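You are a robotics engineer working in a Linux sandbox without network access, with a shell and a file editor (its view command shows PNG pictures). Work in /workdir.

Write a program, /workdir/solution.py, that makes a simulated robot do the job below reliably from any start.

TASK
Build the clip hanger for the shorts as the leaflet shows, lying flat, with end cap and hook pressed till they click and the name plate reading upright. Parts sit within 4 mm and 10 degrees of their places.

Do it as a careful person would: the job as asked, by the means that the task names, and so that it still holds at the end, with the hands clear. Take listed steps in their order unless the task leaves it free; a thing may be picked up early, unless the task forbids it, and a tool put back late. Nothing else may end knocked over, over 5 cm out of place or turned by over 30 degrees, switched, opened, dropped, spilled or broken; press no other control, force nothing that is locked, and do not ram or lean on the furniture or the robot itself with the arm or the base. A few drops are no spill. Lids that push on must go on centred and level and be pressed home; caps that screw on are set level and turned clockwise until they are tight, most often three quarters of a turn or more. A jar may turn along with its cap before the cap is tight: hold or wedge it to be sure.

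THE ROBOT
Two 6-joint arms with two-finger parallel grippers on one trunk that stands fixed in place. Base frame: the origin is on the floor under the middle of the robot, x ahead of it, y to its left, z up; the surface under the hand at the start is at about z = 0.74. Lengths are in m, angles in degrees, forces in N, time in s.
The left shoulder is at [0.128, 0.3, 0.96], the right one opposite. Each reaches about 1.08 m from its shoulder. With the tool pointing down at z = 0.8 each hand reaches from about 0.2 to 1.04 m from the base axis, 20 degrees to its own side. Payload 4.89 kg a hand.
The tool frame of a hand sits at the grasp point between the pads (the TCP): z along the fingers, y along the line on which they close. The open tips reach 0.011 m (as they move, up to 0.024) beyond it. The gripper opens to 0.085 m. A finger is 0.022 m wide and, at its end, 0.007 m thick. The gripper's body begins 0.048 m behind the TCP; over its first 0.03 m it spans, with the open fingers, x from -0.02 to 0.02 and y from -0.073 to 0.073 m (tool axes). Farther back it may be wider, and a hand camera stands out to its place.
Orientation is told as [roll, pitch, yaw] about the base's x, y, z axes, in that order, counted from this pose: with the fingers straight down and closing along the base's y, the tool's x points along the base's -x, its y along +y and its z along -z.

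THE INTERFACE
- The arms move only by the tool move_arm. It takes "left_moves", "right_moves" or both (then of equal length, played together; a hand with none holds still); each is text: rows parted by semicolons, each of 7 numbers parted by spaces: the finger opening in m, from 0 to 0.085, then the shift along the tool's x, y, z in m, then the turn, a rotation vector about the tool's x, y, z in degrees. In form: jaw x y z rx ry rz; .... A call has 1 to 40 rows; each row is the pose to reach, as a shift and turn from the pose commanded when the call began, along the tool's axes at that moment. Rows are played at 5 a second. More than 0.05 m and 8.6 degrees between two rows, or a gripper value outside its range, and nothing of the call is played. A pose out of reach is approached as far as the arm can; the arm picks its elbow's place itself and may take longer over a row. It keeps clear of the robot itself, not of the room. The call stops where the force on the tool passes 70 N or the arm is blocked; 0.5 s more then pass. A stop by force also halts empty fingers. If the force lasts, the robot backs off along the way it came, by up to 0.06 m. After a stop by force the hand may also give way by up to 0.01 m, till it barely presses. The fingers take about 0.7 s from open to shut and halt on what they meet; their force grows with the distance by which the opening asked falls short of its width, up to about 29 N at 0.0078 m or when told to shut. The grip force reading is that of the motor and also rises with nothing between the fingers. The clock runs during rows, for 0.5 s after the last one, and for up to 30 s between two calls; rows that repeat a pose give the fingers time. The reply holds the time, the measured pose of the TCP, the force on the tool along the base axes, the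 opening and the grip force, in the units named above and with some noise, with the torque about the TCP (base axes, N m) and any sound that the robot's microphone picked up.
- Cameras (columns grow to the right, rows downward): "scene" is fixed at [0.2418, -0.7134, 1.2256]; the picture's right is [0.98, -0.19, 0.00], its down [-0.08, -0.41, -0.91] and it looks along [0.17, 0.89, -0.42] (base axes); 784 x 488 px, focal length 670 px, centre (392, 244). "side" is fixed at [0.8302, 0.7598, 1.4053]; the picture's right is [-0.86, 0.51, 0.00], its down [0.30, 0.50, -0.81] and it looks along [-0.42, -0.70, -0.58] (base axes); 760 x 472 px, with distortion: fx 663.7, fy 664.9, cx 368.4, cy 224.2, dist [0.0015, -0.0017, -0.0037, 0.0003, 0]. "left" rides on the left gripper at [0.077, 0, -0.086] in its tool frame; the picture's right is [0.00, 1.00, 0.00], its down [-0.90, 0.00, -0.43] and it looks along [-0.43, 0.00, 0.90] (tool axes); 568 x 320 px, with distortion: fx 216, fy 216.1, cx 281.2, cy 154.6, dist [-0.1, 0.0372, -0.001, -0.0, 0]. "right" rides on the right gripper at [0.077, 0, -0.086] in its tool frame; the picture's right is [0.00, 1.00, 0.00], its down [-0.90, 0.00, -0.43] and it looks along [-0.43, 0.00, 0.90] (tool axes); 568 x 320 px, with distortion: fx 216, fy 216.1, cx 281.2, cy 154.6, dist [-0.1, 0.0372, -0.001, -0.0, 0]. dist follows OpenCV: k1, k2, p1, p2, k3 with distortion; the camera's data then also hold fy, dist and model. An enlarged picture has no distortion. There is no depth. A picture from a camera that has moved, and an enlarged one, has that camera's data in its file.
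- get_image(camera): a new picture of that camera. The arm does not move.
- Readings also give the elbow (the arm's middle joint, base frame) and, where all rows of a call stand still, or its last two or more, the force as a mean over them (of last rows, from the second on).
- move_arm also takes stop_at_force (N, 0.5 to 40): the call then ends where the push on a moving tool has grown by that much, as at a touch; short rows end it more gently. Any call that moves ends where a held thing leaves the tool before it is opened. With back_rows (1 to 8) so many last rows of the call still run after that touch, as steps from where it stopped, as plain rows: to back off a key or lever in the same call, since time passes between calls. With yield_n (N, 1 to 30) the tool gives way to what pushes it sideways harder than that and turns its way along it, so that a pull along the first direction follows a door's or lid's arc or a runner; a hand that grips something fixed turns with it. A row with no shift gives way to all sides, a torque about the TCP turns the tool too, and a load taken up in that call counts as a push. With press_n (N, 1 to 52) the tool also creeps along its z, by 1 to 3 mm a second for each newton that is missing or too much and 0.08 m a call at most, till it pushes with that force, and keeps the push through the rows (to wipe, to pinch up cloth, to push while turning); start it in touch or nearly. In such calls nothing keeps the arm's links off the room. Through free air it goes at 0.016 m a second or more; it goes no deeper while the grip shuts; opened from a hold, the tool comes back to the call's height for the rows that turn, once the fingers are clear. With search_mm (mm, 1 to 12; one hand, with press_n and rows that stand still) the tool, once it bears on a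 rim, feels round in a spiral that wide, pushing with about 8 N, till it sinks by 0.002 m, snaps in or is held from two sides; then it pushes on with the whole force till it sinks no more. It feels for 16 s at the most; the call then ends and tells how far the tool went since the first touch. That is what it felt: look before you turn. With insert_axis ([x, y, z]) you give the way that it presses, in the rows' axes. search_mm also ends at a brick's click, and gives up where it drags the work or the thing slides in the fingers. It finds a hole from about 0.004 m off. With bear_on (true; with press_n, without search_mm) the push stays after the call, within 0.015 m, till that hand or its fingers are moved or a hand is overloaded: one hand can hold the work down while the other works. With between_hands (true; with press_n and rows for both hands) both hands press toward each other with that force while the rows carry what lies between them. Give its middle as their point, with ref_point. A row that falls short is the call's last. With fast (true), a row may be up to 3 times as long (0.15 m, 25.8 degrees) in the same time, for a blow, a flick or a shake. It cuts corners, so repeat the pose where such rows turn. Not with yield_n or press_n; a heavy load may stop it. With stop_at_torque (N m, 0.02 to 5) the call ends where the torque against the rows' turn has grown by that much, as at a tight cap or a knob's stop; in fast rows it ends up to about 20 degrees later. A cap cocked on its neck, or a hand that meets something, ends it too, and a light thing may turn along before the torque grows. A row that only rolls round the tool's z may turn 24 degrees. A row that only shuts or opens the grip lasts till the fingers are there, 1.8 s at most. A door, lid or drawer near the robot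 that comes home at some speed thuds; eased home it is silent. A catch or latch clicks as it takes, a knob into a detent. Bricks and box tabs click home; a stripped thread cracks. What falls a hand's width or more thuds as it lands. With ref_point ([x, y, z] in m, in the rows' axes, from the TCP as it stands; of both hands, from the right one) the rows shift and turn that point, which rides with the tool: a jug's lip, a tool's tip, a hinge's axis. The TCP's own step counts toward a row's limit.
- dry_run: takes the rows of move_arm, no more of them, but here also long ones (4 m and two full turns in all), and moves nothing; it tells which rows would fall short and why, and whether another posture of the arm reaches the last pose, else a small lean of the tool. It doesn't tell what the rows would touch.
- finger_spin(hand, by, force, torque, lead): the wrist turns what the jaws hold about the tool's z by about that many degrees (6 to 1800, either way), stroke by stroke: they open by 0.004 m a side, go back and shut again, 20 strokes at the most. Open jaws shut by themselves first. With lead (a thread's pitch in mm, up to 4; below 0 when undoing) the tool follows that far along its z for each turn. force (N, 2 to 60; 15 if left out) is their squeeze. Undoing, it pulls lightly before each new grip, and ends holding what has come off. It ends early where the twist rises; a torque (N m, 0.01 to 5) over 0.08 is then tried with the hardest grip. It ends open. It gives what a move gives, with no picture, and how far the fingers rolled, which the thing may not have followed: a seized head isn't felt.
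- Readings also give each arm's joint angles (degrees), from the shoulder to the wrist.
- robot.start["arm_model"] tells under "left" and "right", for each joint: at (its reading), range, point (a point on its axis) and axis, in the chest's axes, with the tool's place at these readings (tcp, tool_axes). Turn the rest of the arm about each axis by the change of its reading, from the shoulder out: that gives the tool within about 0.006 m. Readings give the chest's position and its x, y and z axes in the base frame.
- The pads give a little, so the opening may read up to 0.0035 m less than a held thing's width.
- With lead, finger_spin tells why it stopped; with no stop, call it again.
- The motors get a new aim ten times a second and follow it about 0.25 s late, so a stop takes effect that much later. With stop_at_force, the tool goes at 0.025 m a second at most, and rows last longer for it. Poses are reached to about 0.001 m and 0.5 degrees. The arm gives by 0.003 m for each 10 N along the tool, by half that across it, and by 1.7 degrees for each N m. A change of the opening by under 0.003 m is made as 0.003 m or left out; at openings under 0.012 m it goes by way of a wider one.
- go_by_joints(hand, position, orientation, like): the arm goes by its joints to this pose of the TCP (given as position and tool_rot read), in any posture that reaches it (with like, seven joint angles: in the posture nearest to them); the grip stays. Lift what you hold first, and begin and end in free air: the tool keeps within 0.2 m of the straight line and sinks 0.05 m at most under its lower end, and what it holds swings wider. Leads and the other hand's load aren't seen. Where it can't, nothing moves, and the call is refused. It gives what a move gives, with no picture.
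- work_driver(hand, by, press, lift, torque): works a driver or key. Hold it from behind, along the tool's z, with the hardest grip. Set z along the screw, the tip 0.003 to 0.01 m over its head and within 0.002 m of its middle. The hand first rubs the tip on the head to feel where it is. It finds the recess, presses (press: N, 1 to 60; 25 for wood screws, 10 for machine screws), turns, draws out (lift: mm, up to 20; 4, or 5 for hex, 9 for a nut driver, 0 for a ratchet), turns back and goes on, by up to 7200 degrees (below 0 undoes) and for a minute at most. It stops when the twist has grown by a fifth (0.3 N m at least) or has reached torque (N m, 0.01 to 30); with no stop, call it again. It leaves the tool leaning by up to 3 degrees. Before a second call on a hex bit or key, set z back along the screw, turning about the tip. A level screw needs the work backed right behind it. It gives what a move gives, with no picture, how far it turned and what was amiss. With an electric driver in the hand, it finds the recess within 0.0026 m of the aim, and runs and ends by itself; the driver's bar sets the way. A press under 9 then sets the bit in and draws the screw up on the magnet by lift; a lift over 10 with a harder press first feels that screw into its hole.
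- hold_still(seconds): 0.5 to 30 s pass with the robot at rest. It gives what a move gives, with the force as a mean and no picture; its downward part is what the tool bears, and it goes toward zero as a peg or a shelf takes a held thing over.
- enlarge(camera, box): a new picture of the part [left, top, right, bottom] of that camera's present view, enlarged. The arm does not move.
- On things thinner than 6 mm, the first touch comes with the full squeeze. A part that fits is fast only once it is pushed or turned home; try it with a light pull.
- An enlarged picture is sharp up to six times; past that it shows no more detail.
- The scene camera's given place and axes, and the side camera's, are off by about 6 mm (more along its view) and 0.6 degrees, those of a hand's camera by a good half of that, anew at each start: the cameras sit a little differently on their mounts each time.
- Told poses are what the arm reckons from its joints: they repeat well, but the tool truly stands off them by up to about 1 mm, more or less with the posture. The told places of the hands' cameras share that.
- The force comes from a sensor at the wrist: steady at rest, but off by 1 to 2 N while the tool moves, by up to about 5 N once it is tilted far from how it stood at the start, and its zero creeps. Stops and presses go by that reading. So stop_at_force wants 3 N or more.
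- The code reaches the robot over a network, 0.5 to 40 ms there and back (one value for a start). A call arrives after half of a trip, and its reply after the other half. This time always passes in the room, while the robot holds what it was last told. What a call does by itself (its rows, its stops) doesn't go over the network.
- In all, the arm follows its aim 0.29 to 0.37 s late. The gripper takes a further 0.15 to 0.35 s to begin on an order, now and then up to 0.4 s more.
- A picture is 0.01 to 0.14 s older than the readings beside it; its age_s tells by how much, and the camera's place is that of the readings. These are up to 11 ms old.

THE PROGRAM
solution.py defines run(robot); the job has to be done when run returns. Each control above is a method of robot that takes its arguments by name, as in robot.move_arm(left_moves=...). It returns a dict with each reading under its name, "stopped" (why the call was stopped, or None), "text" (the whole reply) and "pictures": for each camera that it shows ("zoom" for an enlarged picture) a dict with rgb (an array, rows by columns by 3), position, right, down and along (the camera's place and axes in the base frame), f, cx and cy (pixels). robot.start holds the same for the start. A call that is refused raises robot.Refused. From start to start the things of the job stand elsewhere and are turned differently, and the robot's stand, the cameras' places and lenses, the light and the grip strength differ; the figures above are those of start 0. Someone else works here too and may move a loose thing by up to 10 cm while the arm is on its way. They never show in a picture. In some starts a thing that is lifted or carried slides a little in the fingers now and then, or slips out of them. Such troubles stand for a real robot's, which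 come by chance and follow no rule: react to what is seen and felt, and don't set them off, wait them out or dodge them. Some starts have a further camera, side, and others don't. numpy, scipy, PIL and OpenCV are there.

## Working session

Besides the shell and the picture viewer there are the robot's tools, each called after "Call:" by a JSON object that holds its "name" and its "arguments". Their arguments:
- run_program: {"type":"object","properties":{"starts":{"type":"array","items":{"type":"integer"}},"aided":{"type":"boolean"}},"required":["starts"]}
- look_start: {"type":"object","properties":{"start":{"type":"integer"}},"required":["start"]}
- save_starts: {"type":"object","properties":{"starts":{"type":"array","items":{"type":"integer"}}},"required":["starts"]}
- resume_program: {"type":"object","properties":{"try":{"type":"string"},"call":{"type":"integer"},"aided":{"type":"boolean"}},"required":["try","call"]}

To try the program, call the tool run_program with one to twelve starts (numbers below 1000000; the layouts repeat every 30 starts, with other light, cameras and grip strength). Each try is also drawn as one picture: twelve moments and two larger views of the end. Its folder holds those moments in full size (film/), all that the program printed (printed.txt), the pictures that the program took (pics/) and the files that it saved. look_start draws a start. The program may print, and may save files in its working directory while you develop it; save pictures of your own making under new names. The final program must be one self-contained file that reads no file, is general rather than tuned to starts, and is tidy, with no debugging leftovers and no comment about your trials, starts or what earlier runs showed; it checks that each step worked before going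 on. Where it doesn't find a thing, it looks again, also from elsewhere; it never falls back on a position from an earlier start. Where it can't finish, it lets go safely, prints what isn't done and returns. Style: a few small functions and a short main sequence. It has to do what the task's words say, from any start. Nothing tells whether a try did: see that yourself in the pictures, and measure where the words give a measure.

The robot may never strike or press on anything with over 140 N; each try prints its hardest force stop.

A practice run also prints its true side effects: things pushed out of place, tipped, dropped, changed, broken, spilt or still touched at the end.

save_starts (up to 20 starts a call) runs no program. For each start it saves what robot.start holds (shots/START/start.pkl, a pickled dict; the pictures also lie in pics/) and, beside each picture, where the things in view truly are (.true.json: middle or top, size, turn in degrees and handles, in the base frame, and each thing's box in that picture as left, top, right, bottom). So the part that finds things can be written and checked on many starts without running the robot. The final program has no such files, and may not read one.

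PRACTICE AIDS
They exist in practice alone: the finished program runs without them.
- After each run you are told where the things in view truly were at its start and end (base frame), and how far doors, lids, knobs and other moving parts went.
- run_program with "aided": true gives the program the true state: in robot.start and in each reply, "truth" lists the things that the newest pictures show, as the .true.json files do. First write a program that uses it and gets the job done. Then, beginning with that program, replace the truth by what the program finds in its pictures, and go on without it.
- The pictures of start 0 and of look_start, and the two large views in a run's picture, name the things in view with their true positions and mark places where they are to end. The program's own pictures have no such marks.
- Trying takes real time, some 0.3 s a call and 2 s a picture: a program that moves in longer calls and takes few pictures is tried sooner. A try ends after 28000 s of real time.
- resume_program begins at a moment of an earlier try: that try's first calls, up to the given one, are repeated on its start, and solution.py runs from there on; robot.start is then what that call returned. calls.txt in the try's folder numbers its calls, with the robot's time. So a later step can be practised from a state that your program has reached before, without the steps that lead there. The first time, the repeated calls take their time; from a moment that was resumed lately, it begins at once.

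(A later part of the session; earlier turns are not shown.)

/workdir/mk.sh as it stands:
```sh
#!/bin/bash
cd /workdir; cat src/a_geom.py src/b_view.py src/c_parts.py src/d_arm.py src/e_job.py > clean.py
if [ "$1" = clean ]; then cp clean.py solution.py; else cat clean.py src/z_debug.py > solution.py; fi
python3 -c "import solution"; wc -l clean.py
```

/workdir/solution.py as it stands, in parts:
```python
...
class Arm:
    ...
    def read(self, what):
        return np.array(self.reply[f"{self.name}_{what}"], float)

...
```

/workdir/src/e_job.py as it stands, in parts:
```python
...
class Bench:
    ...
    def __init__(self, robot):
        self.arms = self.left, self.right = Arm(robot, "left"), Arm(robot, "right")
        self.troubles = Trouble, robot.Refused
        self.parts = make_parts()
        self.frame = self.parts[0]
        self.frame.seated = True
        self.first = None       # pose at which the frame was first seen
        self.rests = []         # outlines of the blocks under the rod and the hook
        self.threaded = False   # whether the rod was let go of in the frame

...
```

Call:
{"name": "run_program", "arguments": {"starts": [364,365,367,369,371,374,375,376,377,378,379,360], "aided": true}}

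```text
start 364: the program ran to its end; ended at 461 s after 265 calls; force stops 0; side effects: none; picture: runs/048_start364/film.png
truly, at the start (base frame, m): waistband clip middle [0.643, 0.261, 0.754], turned 151.0 degrees; waistband clip middle [0.733, -0.199, 0.754], turned -50.0 degrees; non-slip sleeve middle [0.467, -0.04, 0.754], turned 171.0 degrees; hanger rod middle [0.412, -0.09, 0.759], turned -180.0 degrees; size cube middle [0.56, -0.31, 0.754], turned -90.0 degrees; name plate middle [0.693, -0.342, 0.752], turned -120.0 degrees; rod end cap middle [0.472, 0.18, 0.753], turned 90.0 degrees; swivel hook middle [0.684, 0.17, 0.756], turned -90.0 degrees; wooden hanger frame middle [0.59, -0.07, 0.754], turned -90.0 degrees; green project board middle [0.582, -0.07, 0.75], turned -90.0 degrees
truly, at the end (base frame, m): waistband clip middle [0.539, 0.051, 0.754], turned -90.0 degrees; waistband clip middle [0.538, -0.193, 0.754], turned -90.0 degrees; non-slip sleeve middle [0.548, -0.071, 0.754], turned -7.0 degrees; hanger rod middle [0.549, -0.073, 0.753], turned 180.0 degrees; size cube middle [0.648, -0.07, 0.754], turned -90.0 degrees; name plate middle [0.611, -0.071, 0.763], turned -90.0 degrees; rod end cap middle [0.55, 0.093, 0.753], turned 0.0 degrees; swivel hook middle [0.681, -0.071, 0.754], turned -90.0 degrees
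The hanger is built.
real 784 moves 193 pics 50

start 365: the program ran to its end; ended at 452 s after 274 calls; force stops 0; side effects: none; picture: runs/048_start365/film.png
truly, at the start (base frame, m): waistband clip middle [0.599, 0.293, 0.754], turned 57.0 degrees; waistband clip middle [0.524, -0.229, 0.754], turned -53.0 degrees; non-slip sleeve middle [0.317, 0.01, 0.754], turned 172.0 degrees; hanger rod middle [0.262, -0.04, 0.759], turned -180.0 degrees; size cube middle [0.41, -0.26, 0.754], turned -90.0 degrees; name plate middle [0.602, -0.178, 0.752], turned -139.0 degrees; rod end cap middle [0.322, 0.23, 0.753], turned 90.0 degrees; swivel hook middle [0.534, 0.22, 0.756], turned -90.0 degrees; clip hanger leaflet middle [0.766, -0.021, 0.873], turned -91.0 degrees; wooden hanger frame middle [0.44, -0.02, 0.754], turned -90.0 degrees; green project board middle [0.432, -0.02, 0.75], turned -90.0 degrees
truly, at the end (base frame, m): waistband clip middle [0.386, 0.099, 0.754], turned -90.0 degrees; waistband clip middle [0.388, -0.145, 0.754], turned -90.0 degrees; non-slip sleeve middle [0.397, -0.023, 0.754], turned -9.0 degrees; hanger rod middle [0.398, -0.025, 0.753], turned -179.0 degrees; size cube middle [0.497, -0.021, 0.754], turned -90.0 degrees; name plate middle [0.459, -0.023, 0.763], turned -89.0 degrees; rod end cap middle [0.396, 0.141, 0.753], turned 1.0 degrees; swivel hook middle [0.529, -0.022, 0.754], turned -90.0 degrees
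The hanger is built.
real 760 moves 202 pics 50

start 367: the program ran to its end; ended at 480 s after 356 calls; force stops 0; side effects: none; picture: runs/048_start367/film.png
truly, at the start (base frame, m): waistband clip middle [0.54, 0.152, 0.754], turned 136.0 degrees; waistband clip middle [0.269, -0.271, 0.754], turned -5.0 degrees; non-slip sleeve middle [0.317, 0.06, 0.754], turned -177.0 degrees; hanger rod middle [0.262, 0.01, 0.759], turned -180.0 degrees; size cube middle [0.41, -0.21, 0.754], turned -90.0 degrees; name plate middle [0.352, -0.168, 0.752], turned 95.0 degrees; rod end cap middle [0.322, 0.28, 0.753], turned 90.0 degrees; swivel hook middle [0.534, 0.27, 0.756], turned -90.0 degrees; clip hanger leaflet middle [0.767, 0.038, 0.873], turned -90.0 degrees; wooden hanger frame middle [0.44, 0.03, 0.754], turned -90.0 degrees; green project board middle [0.432, 0.03, 0.75], turned -90.0 degrees
truly, at the end (base frame, m): waistband clip middle [0.387, 0.15, 0.754], turned -90.0 degrees; waistband clip middle [0.388, -0.094, 0.754], turned -90.0 degrees; non-slip sleeve middle [0.397, 0.028, 0.754], turned -8.0 degrees; hanger rod middle [0.398, 0.026, 0.753], turned -180.0 degrees; size cube middle [0.497, 0.028, 0.754], turned -90.0 degrees; name plate middle [0.46, 0.029, 0.763], turned -90.0 degrees; rod end cap middle [0.398, 0.192, 0.753], turned 0.0 degrees; swivel hook middle [0.53, 0.029, 0.754], turned -90.0 degrees
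Looking again: the cube is not where it was
The hanger is built.
real 824 moves 201 pics 55

start 369: the program ran to its end; ended at 486 s after 287 calls; force stops 0; side effects: none; picture: runs/048_start369/film.png
truly, at the start (base frame, m): waistband clip middle [0.55, 0.283, 0.754], turned -57.0 degrees; waistband clip middle [0.547, -0.007, 0.754], turned -38.0 degrees; non-slip sleeve middle [0.317, 0.01, 0.754], turned 168.0 degrees; hanger rod middle [0.262, -0.04, 0.759], turned -180.0 degrees; size cube middle [0.41, -0.26, 0.754], turned -90.0 degrees; name plate middle [0.344, -0.24, 0.752], turned -121.0 degrees; rod end cap middle [0.322, 0.23, 0.753], turned 90.0 degrees; swivel hook middle [0.534, 0.22, 0.756], turned -90.0 degrees; clip hanger leaflet middle [0.761, -0.087, 0.873], turned -90.0 degrees; wooden hanger frame middle [0.44, -0.02, 0.754], turned -90.0 degrees; green project board middle [0.432, -0.02, 0.75], turned -90.0 degrees
truly, at the end (base frame, m): waistband clip middle [0.389, 0.1, 0.754], turned -90.0 degrees; waistband clip middle [0.388, -0.144, 0.754], turned -90.0 degrees; non-slip sleeve middle [0.399, -0.022, 0.754], turned -6.0 degrees; hanger rod middle [0.399, -0.026, 0.753], turned 180.0 degrees; size cube middle [0.498, -0.024, 0.754], turned -90.0 degrees; name plate middle [0.461, -0.024, 0.763], turned -90.0 degrees; rod end cap middle [0.4, 0.14, 0.753], turned 0.0 degrees; swivel hook middle [0.531, -0.024, 0.754], turned -90.0 degrees
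Looking again: the right hand missed its grip
The hanger is built.
real 777 moves 206 pics 56

start 371: the program ran to its end; ended at 527 s after 297 calls; force stops 0; side effects: none; picture: runs/048_start371/film.png
truly, at the start (base frame, m): waistband clip middle [0.382, 0.187, 0.754], turned 4.0 degrees; waistband clip middle [0.55, -0.209, 0.754], turned 134.0 degrees; non-slip sleeve middle [0.317, 0.01, 0.754], turned 179.0 degrees; hanger rod middle [0.262, -0.04, 0.759], turned -180.0 degrees; size cube middle [0.41, -0.26, 0.754], turned -90.0 degrees; name plate middle [0.36, -0.274, 0.752], turned 155.0 degrees; rod end cap middle [0.322, 0.23, 0.753], turned 90.0 degrees; swivel hook middle [0.534, 0.22, 0.756], turned -90.0 degrees; wooden hanger frame middle [0.44, -0.02, 0.754], turned -90.0 degrees; green project board middle [0.432, -0.02, 0.75], turned -90.0 degrees; clip hanger leaflet middle [0.762, 0.039, 0.873], turned -92.0 degrees
truly, at the end (base frame, m): waistband clip middle [0.389, 0.102, 0.754], turned -90.0 degrees; waistband clip middle [0.389, -0.143, 0.754], turned -90.0 degrees; non-slip sleeve middle [0.399, -0.021, 0.754], turned -8.0 degrees; hanger rod middle [0.4, -0.023, 0.753], turned -180.0 degrees; size cube middle [0.499, -0.021, 0.754], turned -91.0 degrees; name plate middle [0.461, -0.021, 0.763], turned -90.0 degrees; rod end cap middle [0.4, 0.143, 0.753], turned 0.0 degrees; swivel hook middle [0.531, -0.021, 0.754], turned -90.0 degrees
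Looking again: the right hand lost its load
The hanger is built.
real 865 moves 214 pics 56

start 374: the program ran to its end; ended at 498 s after 291 calls; force stops 0; side effects: none; picture: runs/048_start374/film.png
truly, at the start (base frame, m): waistband clip middle [0.365, 0.301, 0.754], turned 176.0 degrees; waistband clip middle [0.488, -0.326, 0.754], turned 74.0 degrees; non-slip sleeve middle [0.417, 0.01, 0.754], turned 179.0 degrees; hanger rod middle [0.362, -0.04, 0.759], turned -180.0 degrees; size cube middle [0.51, -0.26, 0.754], turned -90.0 degrees; name plate middle [0.68, -0.282, 0.752], turned 99.0 degrees; rod end cap middle [0.422, 0.23, 0.753], turned 90.0 degrees; swivel hook middle [0.634, 0.22, 0.756], turned -90.0 degrees; wooden hanger frame middle [0.54, -0.02, 0.754], turned -90.0 degrees; green project board middle [0.532, -0.02, 0.75], turned -90.0 degrees; clip hanger leaflet middle [0.863, 0.01, 0.873], turned -92.0 degrees
truly, at the end (base frame, m): waistband clip middle [0.49, 0.104, 0.754], turned -91.0 degrees; waistband clip middle [0.488, -0.141, 0.754], turned -91.0 degrees; non-slip sleeve middle [0.499, -0.019, 0.754], turned -8.0 degrees; hanger rod middle [0.499, -0.021, 0.753], turned 180.0 degrees; size cube middle [0.598, -0.019, 0.754], turned -91.0 degrees; name plate middle [0.561, -0.018, 0.763], turned -90.0 degrees; rod end cap middle [0.501, 0.145, 0.753], turned 157.0 degrees; swivel hook middle [0.631, -0.019, 0.754], turned -91.0 degrees
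Looking again: the right hand lost its load
The hanger is built.
real 828 moves 210 pics 56

start 375: the program ran to its end; ended at 522 s after 293 calls; force stops 0; side effects: none; picture: runs/048_start375/film.png
truly, at the start (base frame, m): waistband clip middle [0.777, 0.271, 0.754], turned 175.0 degrees; waistband clip middle [0.666, -0.352, 0.754], turned -76.0 degrees; non-slip sleeve middle [0.567, -0.04, 0.754], turned 180.0 degrees; hanger rod middle [0.512, -0.09, 0.759], turned -180.0 degrees; size cube middle [0.66, -0.31, 0.754], turned -90.0 degrees; name plate middle [0.593, -0.352, 0.752], turned 132.0 degrees; rod end cap middle [0.572, 0.18, 0.753], turned 90.0 degrees; swivel hook middle [0.784, 0.17, 0.756], turned -90.0 degrees; wooden hanger frame middle [0.69, -0.07, 0.754], turned -90.0 degrees; green project board middle [0.682, -0.07, 0.75], turned -90.0 degrees
truly, at the end (base frame, m): waistband clip middle [0.639, 0.05, 0.754], turned -90.0 degrees; waistband clip middle [0.638, -0.194, 0.754], turned -90.0 degrees; non-slip sleeve middle [0.649, -0.072, 0.754], turned -10.0 degrees; hanger rod middle [0.649, -0.075, 0.753], turned -180.0 degrees; size cube middle [0.748, -0.071, 0.754], turned -90.0 degrees; name plate middle [0.711, -0.072, 0.763], turned -90.0 degrees; rod end cap middle [0.649, 0.091, 0.753], turned 0.0 degrees; swivel hook middle [0.781, -0.072, 0.754], turned -90.0 degrees
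Looking again: the left clip is off its place
The hanger is built.
real 855 moves 210 pics 57

start 376: the program ran to its end; ended at 488 s after 286 calls; force stops 0; side effects: none; picture: runs/048_start376/film.png
truly, at the start (base frame, m): waistband clip middle [0.584, 0.242, 0.754], turned 39.0 degrees; waistband clip middle [0.355, -0.344, 0.754], turned 60.0 degrees; non-slip sleeve middle [0.317, -0.04, 0.754], turned 177.0 degrees; hanger rod middle [0.262, -0.09, 0.759], turned -180.0 degrees; size cube middle [0.41, -0.31, 0.754], turned -90.0 degrees; name plate middle [0.551, -0.25, 0.752], turned 53.0 degrees; rod end cap middle [0.322, 0.18, 0.753], turned 90.0 degrees; swivel hook middle [0.534, 0.17, 0.756], turned -90.0 degrees; clip hanger leaflet middle [0.759, -0.049, 0.873], turned -92.0 degrees; wooden hanger frame middle [0.44, -0.07, 0.754], turned -90.0 degrees; green project board middle [0.432, -0.07, 0.75], turned -90.0 degrees
truly, at the end (base frame, m): waistband clip middle [0.389, 0.05, 0.754], turned -90.0 degrees; waistband clip middle [0.388, -0.194, 0.754], turned -90.0 degrees; non-slip sleeve middle [0.399, -0.072, 0.754], turned -4.0 degrees; hanger rod middle [0.399, -0.075, 0.753], turned 180.0 degrees; size cube middle [0.498, -0.073, 0.754], turned -90.0 degrees; name plate middle [0.461, -0.073, 0.763], turned -91.0 degrees; rod end cap middle [0.4, 0.091, 0.753], turned 7.0 degrees; swivel hook middle [0.531, -0.073, 0.754], turned -90.0 degrees; blue denim shorts middle [0.467, 0.82, 0.745], its own corners (two of the hem, then the upper outer ends) [[0.705, 1.136, 0.753], [0.704, 0.504, 0.748], [0.226, 0.622, 0.747], [0.226, 1.015, 0.757]], the middle of its top edge [0.225, 0.82, 0.744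], 100% lying open
Looking again: the left clip is not where it was
The hanger is built.
real 798 moves 205 pics 56

start 377: the program ran to its end; ended at 510 s after 298 calls; force stops 0; side effects: none; picture: runs/048_start377/film.png
truly, at the start (base frame, m): waistband clip middle [0.348, 0.126, 0.754], turned -42.0 degrees; waistband clip middle [0.564, -0.364, 0.754], turned 138.0 degrees; non-slip sleeve middle [0.367, -0.04, 0.754], turned -179.0 degrees; hanger rod middle [0.312, -0.09, 0.759], turned -180.0 degrees; size cube middle [0.46, -0.31, 0.754], turned -90.0 degrees; name plate middle [0.453, -0.247, 0.752], turned -169.0 degrees; rod end cap middle [0.372, 0.18, 0.753], turned 90.0 degrees; swivel hook middle [0.584, 0.17, 0.756], turned -90.0 degrees; clip hanger leaflet middle [0.802, -0.121, 0.873], turned -91.0 degrees; wooden hanger frame middle [0.49, -0.07, 0.754], turned -90.0 degrees
truly, at the end (base frame, m): waistband clip middle [0.437, 0.051, 0.754], turned -90.0 degrees; waistband clip middle [0.437, -0.194, 0.754], turned -90.0 degrees; non-slip sleeve middle [0.447, -0.072, 0.754], turned -8.0 degrees; hanger rod middle [0.447, -0.075, 0.753], turned -180.0 degrees; size cube middle [0.546, -0.072, 0.754], turned -90.0 degrees; name plate middle [0.509, -0.071, 0.763], turned -90.0 degrees; rod end cap middle [0.447, 0.091, 0.753], turned 0.0 degrees; swivel hook middle [0.579, -0.072, 0.754], turned -90.0 degrees; blue denim shorts middle [0.517, 0.82, 0.745], its own corners (two of the hem, then the upper outer ends) [[0.755, 1.136, 0.753], [0.754, 0.504, 0.748], [0.276, 0.622, 0.747], [0.276, 1.015, 0.757]], the middle of its top edge [0.275, 0.82, 0.744], 100% lying open
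Looking again: the right hand lost its load
The hanger is built.
real 829 moves 215 pics 56

start 378: the program ran to its end; ended at 637 s after 364 calls; force stops 0; side effects: none; picture: runs/048_start378/film.png
truly, at the start (base frame, m): waistband clip middle [0.634, 0.322, 0.754], turned -82.0 degrees; waistband clip middle [0.528, -0.298, 0.754], turned 139.0 degrees; non-slip sleeve middle [0.367, 0.06, 0.754], turned -179.0 degrees; hanger rod middle [0.312, 0.01, 0.759], turned -180.0 degrees; size cube middle [0.46, -0.21, 0.754], turned -90.0 degrees; name plate middle [0.432, -0.296, 0.752], turned -174.0 degrees; rod end cap middle [0.372, 0.28, 0.753], turned 90.0 degrees; swivel hook middle [0.584, 0.27, 0.756], turned -90.0 degrees; clip hanger leaflet middle [0.818, -0.011, 0.873], turned -85.0 degrees; wooden hanger frame middle [0.49, 0.03, 0.754], turned -90.0 degrees; green project board middle [0.482, 0.03, 0.75], turned -90.0 degrees
truly, at the end (base frame, m): waistband clip middle [0.439, 0.151, 0.754], turned -90.0 degrees; waistband clip middle [0.438, -0.093, 0.754], turned -90.0 degrees; non-slip sleeve middle [0.448, 0.029, 0.754], turned -8.0 degrees; hanger rod middle [0.449, 0.026, 0.753], turned 180.0 degrees; size cube middle [0.548, 0.028, 0.754], turned -90.0 degrees; name plate middle [0.51, 0.028, 0.763], turned -90.0 degrees; rod end cap middle [0.45, 0.192, 0.753], turned 0.0 degrees; swivel hook middle [0.58, 0.028, 0.754], turned -90.0 degrees
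Looking again: the right hand lost its load
Looking again: the left hand lost its load
Looking again: the right hand lost its load
The hanger is built.
real 1026 moves 252 pics 73

start 379: the program ran to its end; ended at 482 s after 288 calls; force stops 0; side effects: none; picture: runs/048_start379/film.png
truly, at the start (base frame, m): waistband clip middle [0.664, 0.126, 0.754], turned 175.0 degrees; waistband clip middle [0.59, -0.294, 0.754], turned -68.0 degrees; non-slip sleeve middle [0.367, 0.01, 0.754], turned -176.0 degrees; hanger rod middle [0.312, -0.04, 0.759], turned -180.0 degrees; size cube middle [0.46, -0.26, 0.754], turned -90.0 degrees; name plate middle [0.428, -0.317, 0.752], turned -47.0 degrees; rod end cap middle [0.372, 0.23, 0.753], turned 90.0 degrees; swivel hook middle [0.584, 0.22, 0.756], turned -90.0 degrees; wooden hanger frame middle [0.49, -0.02, 0.754], turned -90.0 degrees; green project board middle [0.482, -0.02, 0.75], turned -90.0 degrees; clip hanger leaflet middle [0.819, 0.023, 0.873], turned -93.0 degrees
truly, at the end (base frame, m): waistband clip middle [0.437, 0.1, 0.754], turned -90.0 degrees; waistband clip middle [0.438, -0.144, 0.754], turned -90.0 degrees; non-slip sleeve middle [0.448, -0.022, 0.754], turned -4.0 degrees; hanger rod middle [0.449, -0.025, 0.753], turned -180.0 degrees; size cube middle [0.547, -0.022, 0.754], turned -90.0 degrees; name plate middle [0.51, -0.023, 0.763], turned -90.0 degrees; rod end cap middle [0.448, 0.141, 0.753], turned 0.0 degrees; swivel hook middle [0.58, -0.022, 0.754], turned -90.0 degrees
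The hanger is built.
real 820 moves 214 pics 51

start 360: the program ran to its end; ended at 472 s after 283 calls; force stops 0; side effects: none; picture: runs/048_start360/film.png
truly, at the start (base frame, m): waistband clip middle [0.373, 0.288, 0.754], turned -163.0 degrees; waistband clip middle [0.226, -0.075, 0.754], turned 176.0 degrees; non-slip sleeve middle [0.317, 0.11, 0.754], turned 178.0 degrees; hanger rod middle [0.262, 0.06, 0.759], turned -180.0 degrees; size cube middle [0.41, -0.16, 0.754], turned -90.0 degrees; name plate middle [0.577, -0.215, 0.752], turned 149.0 degrees; rod end cap middle [0.322, 0.33, 0.753], turned 90.0 degrees; swivel hook middle [0.534, 0.32, 0.756], turned -90.0 degrees; clip hanger leaflet middle [0.771, 0.079, 0.873], turned -87.0 degrees; wooden hanger frame middle [0.44, 0.08, 0.754], turned -90.0 degrees; green project board middle [0.432, 0.08, 0.75], turned -90.0 degrees
truly, at the end (base frame, m): waistband clip middle [0.388, 0.201, 0.754], turned -90.0 degrees; waistband clip middle [0.387, -0.044, 0.754], turned -90.0 degrees; non-slip sleeve middle [0.398, 0.078, 0.754], turned -10.0 degrees; hanger rod middle [0.398, 0.076, 0.753], turned -180.0 degrees; size cube middle [0.497, 0.078, 0.754], turned -90.0 degrees; name plate middle [0.459, 0.079, 0.763], turned -90.0 degrees; rod end cap middle [0.398, 0.242, 0.753], turned 0.0 degrees; swivel hook middle [0.529, 0.078, 0.754], turned -90.0 degrees
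The hanger is built.
real 823 moves 211 pics 50
```

```bash
cd /workdir; python3 - <<'E'
p='src/e_job.py'; s=open(p).read()
old="        self.troubles = Trouble, robot.Refused\n"
new="        self.troubles = Trouble, robot.Refused, ValueError      # the last comes of a fit that has nothing to go by\n"
assert old in s; s=s.replace(old,new)
open(p,'w').write(s)
E
./mk.sh clean; awk 'length>120' solution.py; python3 -m pyflakes solution.py 2>&1 | head; grep -nE "truth|open\(|pickle|debug|start [0-9]|trial|layout" solution.py; grep -n "#" solution.py | grep -v '"' | cut -c1-150; for r in runs/048_*; do echo $r $(grep -c snap $r/debug.txt) $(grep -c AUDIT $r/debug.txt); done; grep -h AUDIT runs/048_*/debug.txt | cut -c1-190 | head -30
```

```text
999 clean.py
python3.13: No module named pyflakes
16:TABLE = 740                     # about where the work surface is
17:MAT = (210, 340, 6)             # half depth, half width and thickness of the mat
19:GRID = 20                       # spacing of the lines on the mat
20:CONTRAST = np.array([[0.3, 1, 0], [0.4, -1, 1], [0.3, 0, -1]])   # brightness and two colour differences
21:TIP = 24                        # from the TCP to the tips of nearly shut fingers
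22:PAD = 11                        # half the width of a finger
23:OPEN = 85                       # the fingers' widest opening
24:WRIST_OFFSET = 134              # how far the wrist stands beside the plane of the arm
25:CARRY = 40                      # height of the fingertips at which a load clears all on the mat, even if it slides
26:OUTSIDE, HALFWAY = 325, 121     # how far the rod is short of home before it goes in, and when the grip is changed
33:# ---------------------------------------------------------------- geometry
117:# ---------------------------------------------------------------- pictures
166:    washed_out = over(g - b, 0.3, 0.08) * over(r - g, -0.1, 0.1)        # wood so bright that its red is cut off
217:# ---------------------------------------------------------------- parts
225:    top: float                  # height over the origin at which the outline is seen
226:    rise: float                 # height of the origin over the mat before it is built in
227:    seat: np.ndarray            # pose in the frame's axes when the hanger is built
228:    zone: np.ndarray = None     # what has to be free to fit it, in the frame's axes
229:    grip: np.ndarray = None     # pose of the fingertips in the part's axes
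230:    width: float = 16           # opening of the fingers then
231:    period: float = 360         # turn after which it is the same
232:    marks: tuple = ()           # what tells its ends apart: where it is light (#), or where it is at all (o)
233:    place: np.ndarray = None    # pose at which it was last seen
234:    tipped: bool = False        # whether it then lay on a wrong side
362:    spread = np.array([20, 20, height, 20, pitch, roll])        # how freely each number of the pose may change
380:# ---------------------------------------------------------------- arms
388:        self.held, self.origin = 0, None        # the width of its load, and the pose at which it took it
389:        self.missed = []                        # the poses at which a grip has failed
516:            if not self.can(home):              # too near the robot's body to go straight
569:# ---------------------------------------------------------------- the work place
576:        self.troubles = Trouble, robot.Refused, ValueError      # the last comes of a fit that has nothing to go by
580:        self.first = None       # pose at which the frame was first seen
581:        self.rests = []         # outlines of the blocks under the rod and the hook
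582:        self.threaded = False   # whether the rod was let go of in the frame
641:            # either it was moved, or something else looks like it
716:# ---------------------------------------------------------------- handling
842:# ---------------------------------------------------------------- the leaflet's steps
runs/048_start360 2 0
runs/048_start364 2 1
runs/048_start365 2 0
runs/048_start367 2 1
runs/048_start369 2 0
runs/048_start371 2 2
runs/048_start374 2 0
runs/048_start375 2 3
runs/048_start376 2 0
runs/048_start377 2 0
runs/048_start378 2 0
runs/048_start379 2 0
   AUDIT t88 right [466.8 -39.9 748.9  90.   -0.    0. ] err [-0.1 -0.4  0.4 -0.2 -0.1  0.2] F [-0.4  1.4  5.8] T [-0.39 -0.05  0.03] {'jaw': 0, 'rest': 3} take/grasp | 't: 87.5\nleft_positi
   AUDIT t350 right [ 274.9 -332.8  785.4  -90.    39.7    0. ] err [-3.1  5.8 -2.7  3.7 -1.3 -2.9] F [-1.8  0.  -2. ] T [ 0.23 -0.18 -0.21] {'jaw': 85, 'rest': 2} find_hole/look | 't: 349.8
   AUDIT t394 right [ 544.6 -325.5  785.6  -90.    35.9    0. ] err [-0.6  0.6 -0.2  0.3  0.2 -0. ] F [-2.6 -2.1  5.5] T [-0.17 -0.34 -0.23] {'jaw': 85, 'rest': 2} find_hole/look | 't: 393.5
   AUDIT t420 right [569.1 -90.  785.6 -90.   36.3   0. ] err [-0.4  0.5  0.2 -0.1  0.3 -0. ] F [-2.9 -2.3  5.2] T [-0.11 -0.38 -0.26] {'jaw': 85, 'rest': 2} find_hole/look | 't: 420.4\nleft
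   AUDIT t174 left [603.7  97.6 965.2  -0.    0.7  -0. ] err [ 1.2  1.2 -2.1  0.1 -0.2  0.4] F [ 0.  -0.2 -1. ] T [0.03 0.   0.01] {'jaw': 85, 'rest': 2} survey/look | 't: 174.1\nleft_positi
   AUDIT t280 left [668.5  75.  786.1   0.4  -0.    0. ] err [-1.8 -0.  -2.  -0.1  0.2  0.1] F [ 0.1 -0.2 -0.1] T [0.02 0.03 0.  ] {'jaw': 0, 'rest': 3} travel/reach | 't: 280.3\nleft_positi
   AUDIT t425 left [802.8 -71.7 786.1   0.   11.    0. ] err [-19.3   0.3   6.4   0.   -0.2  -0.1] F [ 0.1 -0.1  0.1] T [-0.04  0.01  0.02] {'jaw': 85, 'rest': 2} find/look | 't: 424.6\nleft
```

View /workdir/runs/048_start378/film.png

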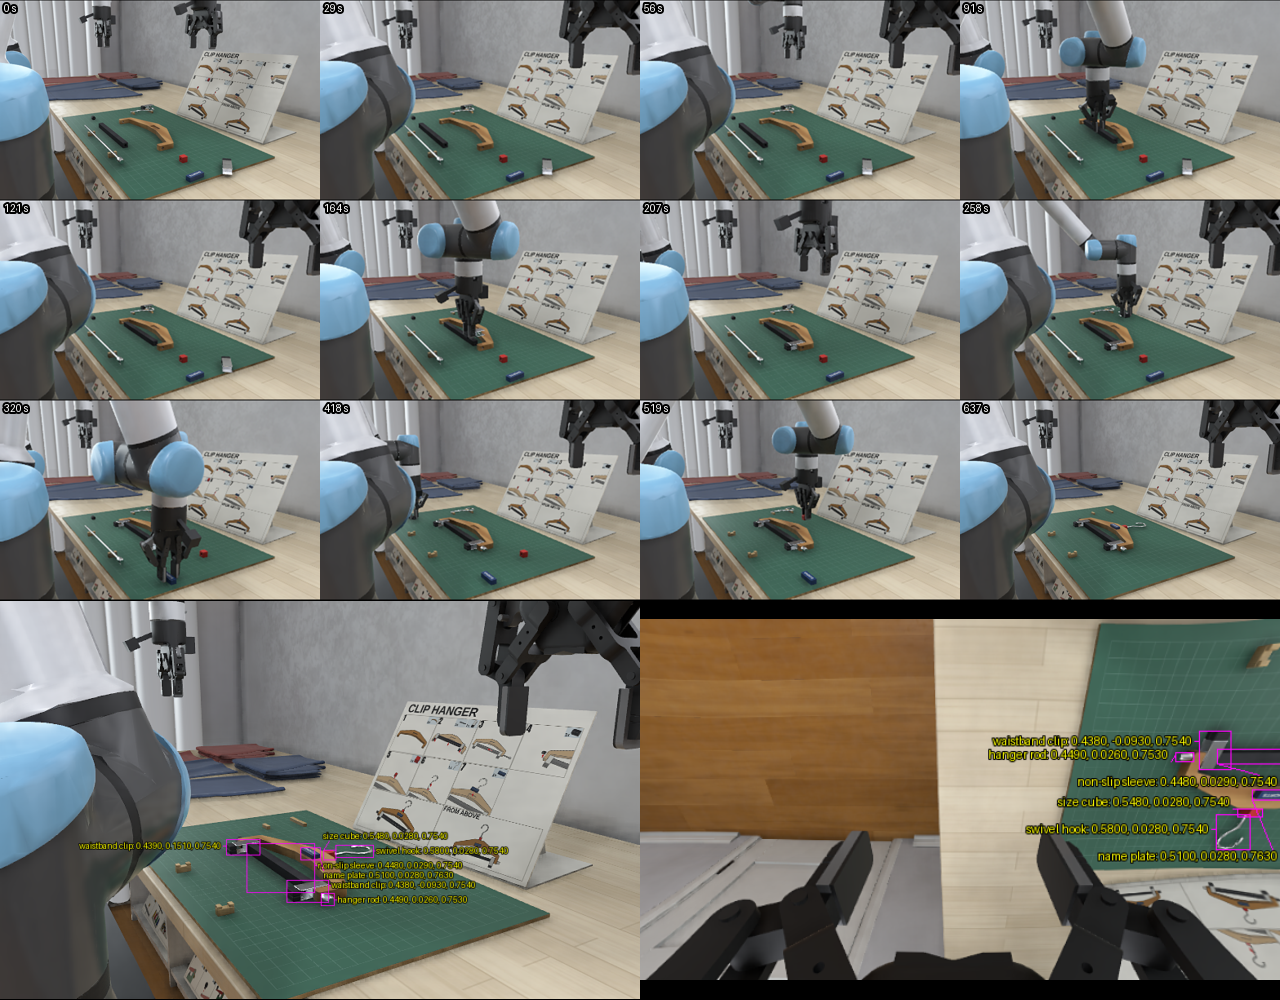

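Call:
{"name": "run_program", "arguments": {"starts": [20,21,22,23,24,25,26,27,28,29], "aided": false}}

```text
start 20: the program ran to its end; ended at 530 s after 306 calls; force stops 0; side effects: none; picture: runs/049_start20/film.png
truly, at the start (base frame, m): waistband clip middle [0.668, 0.329, 0.748], turned 58.0 degrees; waistband clip middle [0.757, -0.333, 0.754], turned -21.0 degrees; non-slip sleeve middle [0.467, -0.04, 0.754], turned -173.0 degrees; hanger rod middle [0.412, -0.09, 0.759], turned -180.0 degrees; size cube middle [0.56, -0.31, 0.754], turned -90.0 degrees; name plate middle [0.522, -0.426, 0.749], turned -123.0 degrees; rod end cap middle [0.472, 0.18, 0.753], turned 90.0 degrees; swivel hook middle [0.684, 0.17, 0.756], turned -90.0 degrees; wooden hanger frame middle [0.59, -0.07, 0.754], turned -90.0 degrees; green project board middle [0.582, -0.07, 0.75], turned -90.0 degrees
truly, at the end (base frame, m): waistband clip middle [0.54, 0.05, 0.754], turned -90.0 degrees; waistband clip middle [0.539, -0.194, 0.754], turned -90.0 degrees; non-slip sleeve middle [0.55, -0.072, 0.754], turned -8.0 degrees; hanger rod middle [0.55, -0.074, 0.753], turned 180.0 degrees; size cube middle [0.649, -0.072, 0.754], turned -91.0 degrees; name plate middle [0.611, -0.072, 0.763], turned -90.0 degrees; rod end cap middle [0.551, 0.092, 0.753], turned 180.0 degrees; swivel hook middle [0.682, -0.072, 0.754], turned -90.0 degrees
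Looking again: the left hand missed its grip
The hanger is built.

start 21: the program ran to its end; ended at 506 s after 290 calls; force stops 0; side effects: none; picture: runs/049_start21/film.png
truly, at the start (base frame, m): waistband clip middle [0.697, 0.273, 0.754], turned -34.0 degrees; waistband clip middle [0.586, -0.358, 0.754], turned 58.0 degrees; non-slip sleeve middle [0.467, -0.04, 0.754], turned 178.0 degrees; hanger rod middle [0.412, -0.09, 0.759], turned -180.0 degrees; size cube middle [0.56, -0.31, 0.754], turned -90.0 degrees; name plate middle [0.696, -0.404, 0.752], turned -32.0 degrees; rod end cap middle [0.472, 0.18, 0.753], turned 90.0 degrees; swivel hook middle [0.684, 0.17, 0.756], turned -90.0 degrees; wooden hanger frame middle [0.59, -0.07, 0.754], turned -90.0 degrees; green project board middle [0.582, -0.07, 0.75], turned -90.0 degrees; clip hanger leaflet middle [0.914, -0.045, 0.873], turned -92.0 degrees
truly, at the end (base frame, m): waistband clip middle [0.54, 0.052, 0.754], turned -90.0 degrees; waistband clip middle [0.539, -0.193, 0.754], turned -90.0 degrees; non-slip sleeve middle [0.55, -0.07, 0.754], turned -8.0 degrees; hanger rod middle [0.55, -0.073, 0.753], turned -180.0 degrees; size cube middle [0.649, -0.071, 0.754], turned -90.0 degrees; name plate middle [0.612, -0.071, 0.763], turned -90.0 degrees; rod end cap middle [0.55, 0.093, 0.753], turned 0.0 degrees; swivel hook middle [0.682, -0.071, 0.754], turned -90.0 degrees
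Looking again: the right hand lost its load
The hanger is built.

start 22: the program ran to its end; ended at 475 s after 278 calls; force stops 0; side effects: none; picture: runs/049_start22/film.png
truly, at the start (base frame, m): waistband clip middle [0.564, 0.397, 0.754], turned -143.0 degrees; waistband clip middle [0.377, -0.11, 0.754], turned 80.0 degrees; non-slip sleeve middle [0.367, 0.11, 0.754], turned 176.0 degrees; hanger rod middle [0.312, 0.06, 0.759], turned -180.0 degrees; size cube middle [0.46, -0.16, 0.754], turned -90.0 degrees; name plate middle [0.602, -0.229, 0.752], turned 67.0 degrees; rod end cap middle [0.372, 0.33, 0.753], turned 90.0 degrees; swivel hook middle [0.584, 0.32, 0.756], turned -90.0 degrees; wooden hanger frame middle [0.49, 0.08, 0.754], turned -90.0 degrees; green project board middle [0.482, 0.08, 0.75], turned -90.0 degrees; clip hanger leaflet middle [0.816, 0.055, 0.873], turned -86.0 degrees
truly, at the end (base frame, m): waistband clip middle [0.438, 0.202, 0.754], turned -90.0 degrees; waistband clip middle [0.437, -0.043, 0.754], turned -90.0 degrees; non-slip sleeve middle [0.447, 0.079, 0.754], turned -8.0 degrees; hanger rod middle [0.448, 0.077, 0.753], turned 180.0 degrees; size cube middle [0.547, 0.079, 0.754], turned -90.0 degrees; name plate middle [0.509, 0.079, 0.763], turned -91.0 degrees; rod end cap middle [0.448, 0.243, 0.753], turned 0.0 degrees; swivel hook middle [0.579, 0.079, 0.754], turned -90.0 degrees
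The hanger is built.

start 23: the program ran to its end; ended at 538 s after 309 calls; force stops 0; side effects: none; picture: runs/049_start23/film.png
truly, at the start (base frame, m): waistband clip middle [0.333, 0.257, 0.754], turned 4.0 degrees; waistband clip middle [0.644, -0.238, 0.754], turned -68.0 degrees; non-slip sleeve middle [0.367, -0.04, 0.754], turned 176.0 degrees; hanger rod middle [0.312, -0.09, 0.759], turned -180.0 degrees; size cube middle [0.46, -0.31, 0.754], turned -90.0 degrees; name plate middle [0.337, -0.398, 0.752], turned 20.0 degrees; rod end cap middle [0.372, 0.18, 0.753], turned 90.0 degrees; swivel hook middle [0.584, 0.17, 0.756], turned -90.0 degrees; clip hanger leaflet middle [0.819, -0.076, 0.873], turned -93.0 degrees; wooden hanger frame middle [0.49, -0.07, 0.754], turned -90.0 degrees; green project board middle [0.482, -0.07, 0.75], turned -90.0 degrees
truly, at the end (base frame, m): waistband clip middle [0.437, 0.051, 0.754], turned -90.0 degrees; waistband clip middle [0.438, -0.194, 0.754], turned -90.0 degrees; non-slip sleeve middle [0.447, -0.072, 0.754], turned -7.0 degrees; hanger rod middle [0.448, -0.075, 0.753], turned -180.0 degrees; size cube middle [0.547, -0.071, 0.754], turned -90.0 degrees; name plate middle [0.51, -0.071, 0.763], turned -90.0 degrees; rod end cap middle [0.447, 0.091, 0.753], turned 0.0 degrees; swivel hook middle [0.579, -0.072, 0.754], turned -90.0 degrees; blue denim shorts middle [0.517, 0.82, 0.745], its own corners (two of the hem, then the upper outer ends) [[0.755, 1.136, 0.753], [0.754, 0.504, 0.748], [0.276, 0.622, 0.747], [0.276, 1.015, 0.757]], the middle of its top edge [0.275, 0.82, 0.744], 100% lying open
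Looking again: the left clip is off its place
Looking again: the cube is not where it was
The hanger is built.

start 24: the program ran to its end; ended at 461 s after 265 calls; force stops 0; side effects: none; picture: runs/049_start24/film.png
truly, at the start (base frame, m): waistband clip middle [0.447, 0.204, 0.754], turned -166.0 degrees; waistband clip middle [0.676, -0.36, 0.754], turned -158.0 degrees; non-slip sleeve middle [0.517, 0.01, 0.754], turned -178.0 degrees; hanger rod middle [0.462, -0.04, 0.759], turned -180.0 degrees; size cube middle [0.61, -0.26, 0.754], turned -90.0 degrees; name plate middle [0.556, -0.284, 0.752], turned -96.0 degrees; rod end cap middle [0.522, 0.23, 0.753], turned 90.0 degrees; swivel hook middle [0.734, 0.22, 0.756], turned -90.0 degrees; wooden hanger frame middle [0.64, -0.02, 0.754], turned -90.0 degrees; green project board middle [0.632, -0.02, 0.75], turned -90.0 degrees
truly, at the end (base frame, m): waistband clip middle [0.589, 0.101, 0.754], turned -90.0 degrees; waistband clip middle [0.59, -0.144, 0.754], turned -90.0 degrees; non-slip sleeve middle [0.6, -0.022, 0.754], turned -7.0 degrees; hanger rod middle [0.6, -0.024, 0.753], turned -180.0 degrees; size cube middle [0.699, -0.021, 0.754], turned -90.0 degrees; name plate middle [0.662, -0.021, 0.763], turned -90.0 degrees; rod end cap middle [0.6, 0.142, 0.753], turned 0.0 degrees; swivel hook middle [0.732, -0.021, 0.754], turned -90.0 degrees
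The hanger is built.

start 25: the program ran to its end; ended at 788 s after 454 calls; force stops 0; side effects: none; picture: runs/049_start25/film.png
truly, at the start (base frame, m): waistband clip middle [0.712, 0.124, 0.754], turned -137.0 degrees; waistband clip middle [0.653, -0.292, 0.754], turned -128.0 degrees; non-slip sleeve middle [0.417, 0.01, 0.754], turned -175.0 degrees; hanger rod middle [0.362, -0.04, 0.759], turned -180.0 degrees; size cube middle [0.51, -0.26, 0.754], turned -90.0 degrees; name plate middle [0.497, -0.346, 0.752], turned 133.0 degrees; rod end cap middle [0.422, 0.23, 0.753], turned 90.0 degrees; swivel hook middle [0.634, 0.22, 0.756], turned -90.0 degrees; clip hanger leaflet middle [0.862, -0.083, 0.873], turned -88.0 degrees; wooden hanger frame middle [0.54, -0.02, 0.754], turned -90.0 degrees; green project board middle [0.532, -0.02, 0.75], turned -90.0 degrees
truly, at the end (base frame, m): waistband clip middle [0.489, 0.101, 0.754], turned 90.0 degrees; waistband clip middle [0.49, -0.144, 0.754], turned -90.0 degrees; non-slip sleeve middle [0.5, -0.022, 0.754], turned -7.0 degrees; hanger rod middle [0.5, -0.024, 0.753], turned -180.0 degrees; size cube middle [0.599, -0.02, 0.754], turned -90.0 degrees; name plate middle [0.562, -0.021, 0.763], turned -90.0 degrees; rod end cap middle [0.5, 0.142, 0.753], turned 0.0 degrees; swivel hook middle [0.632, -0.021, 0.754], turned -90.0 degrees
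Looking again: the left hand lost its load
Looking again: the frame had been pushed askew
Looking again: the left hand lost its load
Looking again: the right hand lost its load
Looking again: the name plate is not where it was
The hanger is built.

start 26: the program ran to its end; ended at 513 s after 406 calls; force stops 0; side effects: none; picture: runs/049_start26/film.png
truly, at the start (base frame, m): waistband clip middle [0.6, 0.282, 0.754], turned 99.0 degrees; waistband clip middle [0.377, -0.333, 0.754], turned 141.0 degrees; non-slip sleeve middle [0.317, 0.01, 0.754], turned 179.0 degrees; hanger rod middle [0.262, -0.04, 0.759], turned -180.0 degrees; size cube middle [0.41, -0.26, 0.754], turned -90.0 degrees; name plate middle [0.275, -0.272, 0.752], turned -75.0 degrees; rod end cap middle [0.322, 0.23, 0.753], turned 90.0 degrees; swivel hook middle [0.534, 0.22, 0.756], turned -90.0 degrees; clip hanger leaflet middle [0.773, -0.022, 0.873], turned -87.0 degrees; wooden hanger frame middle [0.44, -0.02, 0.754], turned -90.0 degrees; green project board middle [0.432, -0.02, 0.75], turned -90.0 degrees
truly, at the end (base frame, m): waistband clip middle [0.387, 0.101, 0.754], turned -90.0 degrees; waistband clip middle [0.388, -0.144, 0.754], turned -90.0 degrees; non-slip sleeve middle [0.397, -0.022, 0.754], turned -8.0 degrees; hanger rod middle [0.398, -0.024, 0.753], turned -180.0 degrees; size cube middle [0.497, -0.022, 0.754], turned -90.0 degrees; name plate middle [0.459, -0.02, 0.763], turned -90.0 degrees; rod end cap middle [0.397, 0.142, 0.753], turned 0.0 degrees; swivel hook middle [0.529, -0.021, 0.754], turned -90.0 degrees
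The hanger is built.

start 27: the program ran to its end; ended at 517 s after 299 calls; force stops 0; side effects: none; picture: runs/049_start27/film.png
truly, at the start (base frame, m): waistband clip middle [0.458, 0.236, 0.754], turned -98.0 degrees; waistband clip middle [0.366, -0.35, 0.748], turned 59.0 degrees; non-slip sleeve middle [0.367, 0.06, 0.754], turned 172.0 degrees; hanger rod middle [0.312, 0.01, 0.759], turned -180.0 degrees; size cube middle [0.46, -0.21, 0.754], turned -90.0 degrees; name plate middle [0.622, -0.143, 0.752], turned 36.0 degrees; rod end cap middle [0.372, 0.28, 0.753], turned 90.0 degrees; swivel hook middle [0.584, 0.27, 0.756], turned -90.0 degrees; clip hanger leaflet middle [0.824, -0.012, 0.873], turned -87.0 degrees; wooden hanger frame middle [0.49, 0.03, 0.754], turned -90.0 degrees; green project board middle [0.482, 0.03, 0.75], turned -90.0 degrees
truly, at the end (base frame, m): waistband clip middle [0.44, 0.15, 0.754], turned -90.0 degrees; waistband clip middle [0.438, -0.094, 0.754], turned -90.0 degrees; non-slip sleeve middle [0.449, 0.028, 0.754], turned -7.0 degrees; hanger rod middle [0.45, 0.026, 0.753], turned 180.0 degrees; size cube middle [0.548, 0.028, 0.754], turned -90.0 degrees; name plate middle [0.511, 0.028, 0.763], turned -90.0 degrees; rod end cap middle [0.451, 0.192, 0.753], turned 179.0 degrees; swivel hook middle [0.581, 0.027, 0.754], turned -90.0 degrees
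Looking again: the right clip is off its place
The hanger is built.

start 28: the program ran to its end; ended at 641 s after 2519 calls; force stops 0; side effects: none; picture: runs/049_start28/film.png
truly, at the start (base frame, m): waistband clip middle [0.516, 0.206, 0.754], turned -130.0 degrees; waistband clip middle [0.256, -0.422, 0.754], turned 138.0 degrees; non-slip sleeve middle [0.317, -0.09, 0.754], turned 177.0 degrees; hanger rod middle [0.262, -0.139, 0.759], turned -180.0 degrees; size cube middle [0.41, -0.36, 0.754], turned -90.0 degrees; name plate middle [0.318, -0.244, 0.752], turned -13.0 degrees; rod end cap middle [0.322, 0.13, 0.753], turned 90.0 degrees; swivel hook middle [0.534, 0.12, 0.756], turned -90.0 degrees; wooden hanger frame middle [0.44, -0.12, 0.754], turned -90.0 degrees; green project board middle [0.432, -0.12, 0.75], turned -90.0 degrees; clip hanger leaflet middle [0.759, -0.079, 0.873], turned -90.0 degrees
truly, at the end (base frame, m): waistband clip middle [0.516, 0.206, 0.754], turned -130.0 degrees; waistband clip middle [0.256, -0.422, 0.754], turned 138.0 degrees; non-slip sleeve middle [0.4, -0.12, 0.754], turned 178.0 degrees; hanger rod middle [0.262, -0.139, 0.759], turned -180.0 degrees; size cube middle [0.41, -0.36, 0.754], turned -90.0 degrees; name plate middle [0.318, -0.244, 0.752], turned -13.0 degrees; rod end cap middle [0.322, 0.13, 0.753], turned 90.0 degrees; swivel hook middle [0.534, 0.12, 0.756], turned -90.0 degrees; blue denim shorts middle [0.466, 0.77, 0.745], its own corners (two of the hem, then the upper outer ends) [[0.704, 1.087, 0.753], [0.704, 0.454, 0.748], [0.226, 0.572, 0.747], [0.226, 0.965, 0.757]], the middle of its top edge [0.225, 0.771, 0.744], 100% lying open
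Looking again: neither hand can take the right clip
Looking again: neither hand can take the right clip
Looking again: neither hand can take the right clip
Looking again: neither hand can take the right clip
Looking again: neither hand can take the right clip
Looking again: neither hand can take the right clip
Looking again: neither hand can take the right clip
Looking again: neither hand can take the right clip
Looking again: neither hand can take the right clip
Not fitted: sleeve, right clip, left clip, rod, end cap, cube, hook, name plate

start 29: the program ran to its end; ended at 461 s after 265 calls; force stops 0; side effects: none; picture: runs/049_start29/film.png
truly, at the start (base frame, m): waistband clip middle [0.627, 0.126, 0.754], turned -168.0 degrees; waistband clip middle [0.622, -0.368, 0.753], turned -150.0 degrees; non-slip sleeve middle [0.417, 0.01, 0.754], turned -178.0 degrees; hanger rod middle [0.362, -0.04, 0.759], turned -180.0 degrees; size cube middle [0.51, -0.26, 0.754], turned -90.0 degrees; name plate middle [0.394, -0.17, 0.752], turned -93.0 degrees; rod end cap middle [0.422, 0.23, 0.753], turned 90.0 degrees; swivel hook middle [0.634, 0.22, 0.756], turned -90.0 degrees; wooden hanger frame middle [0.54, -0.02, 0.754], turned -90.0 degrees; green project board middle [0.532, -0.02, 0.75], turned -90.0 degrees; clip hanger leaflet middle [0.868, -0.005, 0.873], turned -93.0 degrees
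truly, at the end (base frame, m): waistband clip middle [0.487, 0.099, 0.754], turned -90.0 degrees; waistband clip middle [0.488, -0.145, 0.754], turned -90.0 degrees; non-slip sleeve middle [0.498, -0.023, 0.754], turned -8.0 degrees; hanger rod middle [0.498, -0.025, 0.753], turned -180.0 degrees; size cube middle [0.597, -0.022, 0.754], turned -90.0 degrees; name plate middle [0.559, -0.022, 0.763], turned -89.0 degrees; rod end cap middle [0.498, 0.141, 0.753], turned 14.0 degrees; swivel hook middle [0.63, -0.023, 0.754], turned -90.0 degrees
The hanger is built.
```

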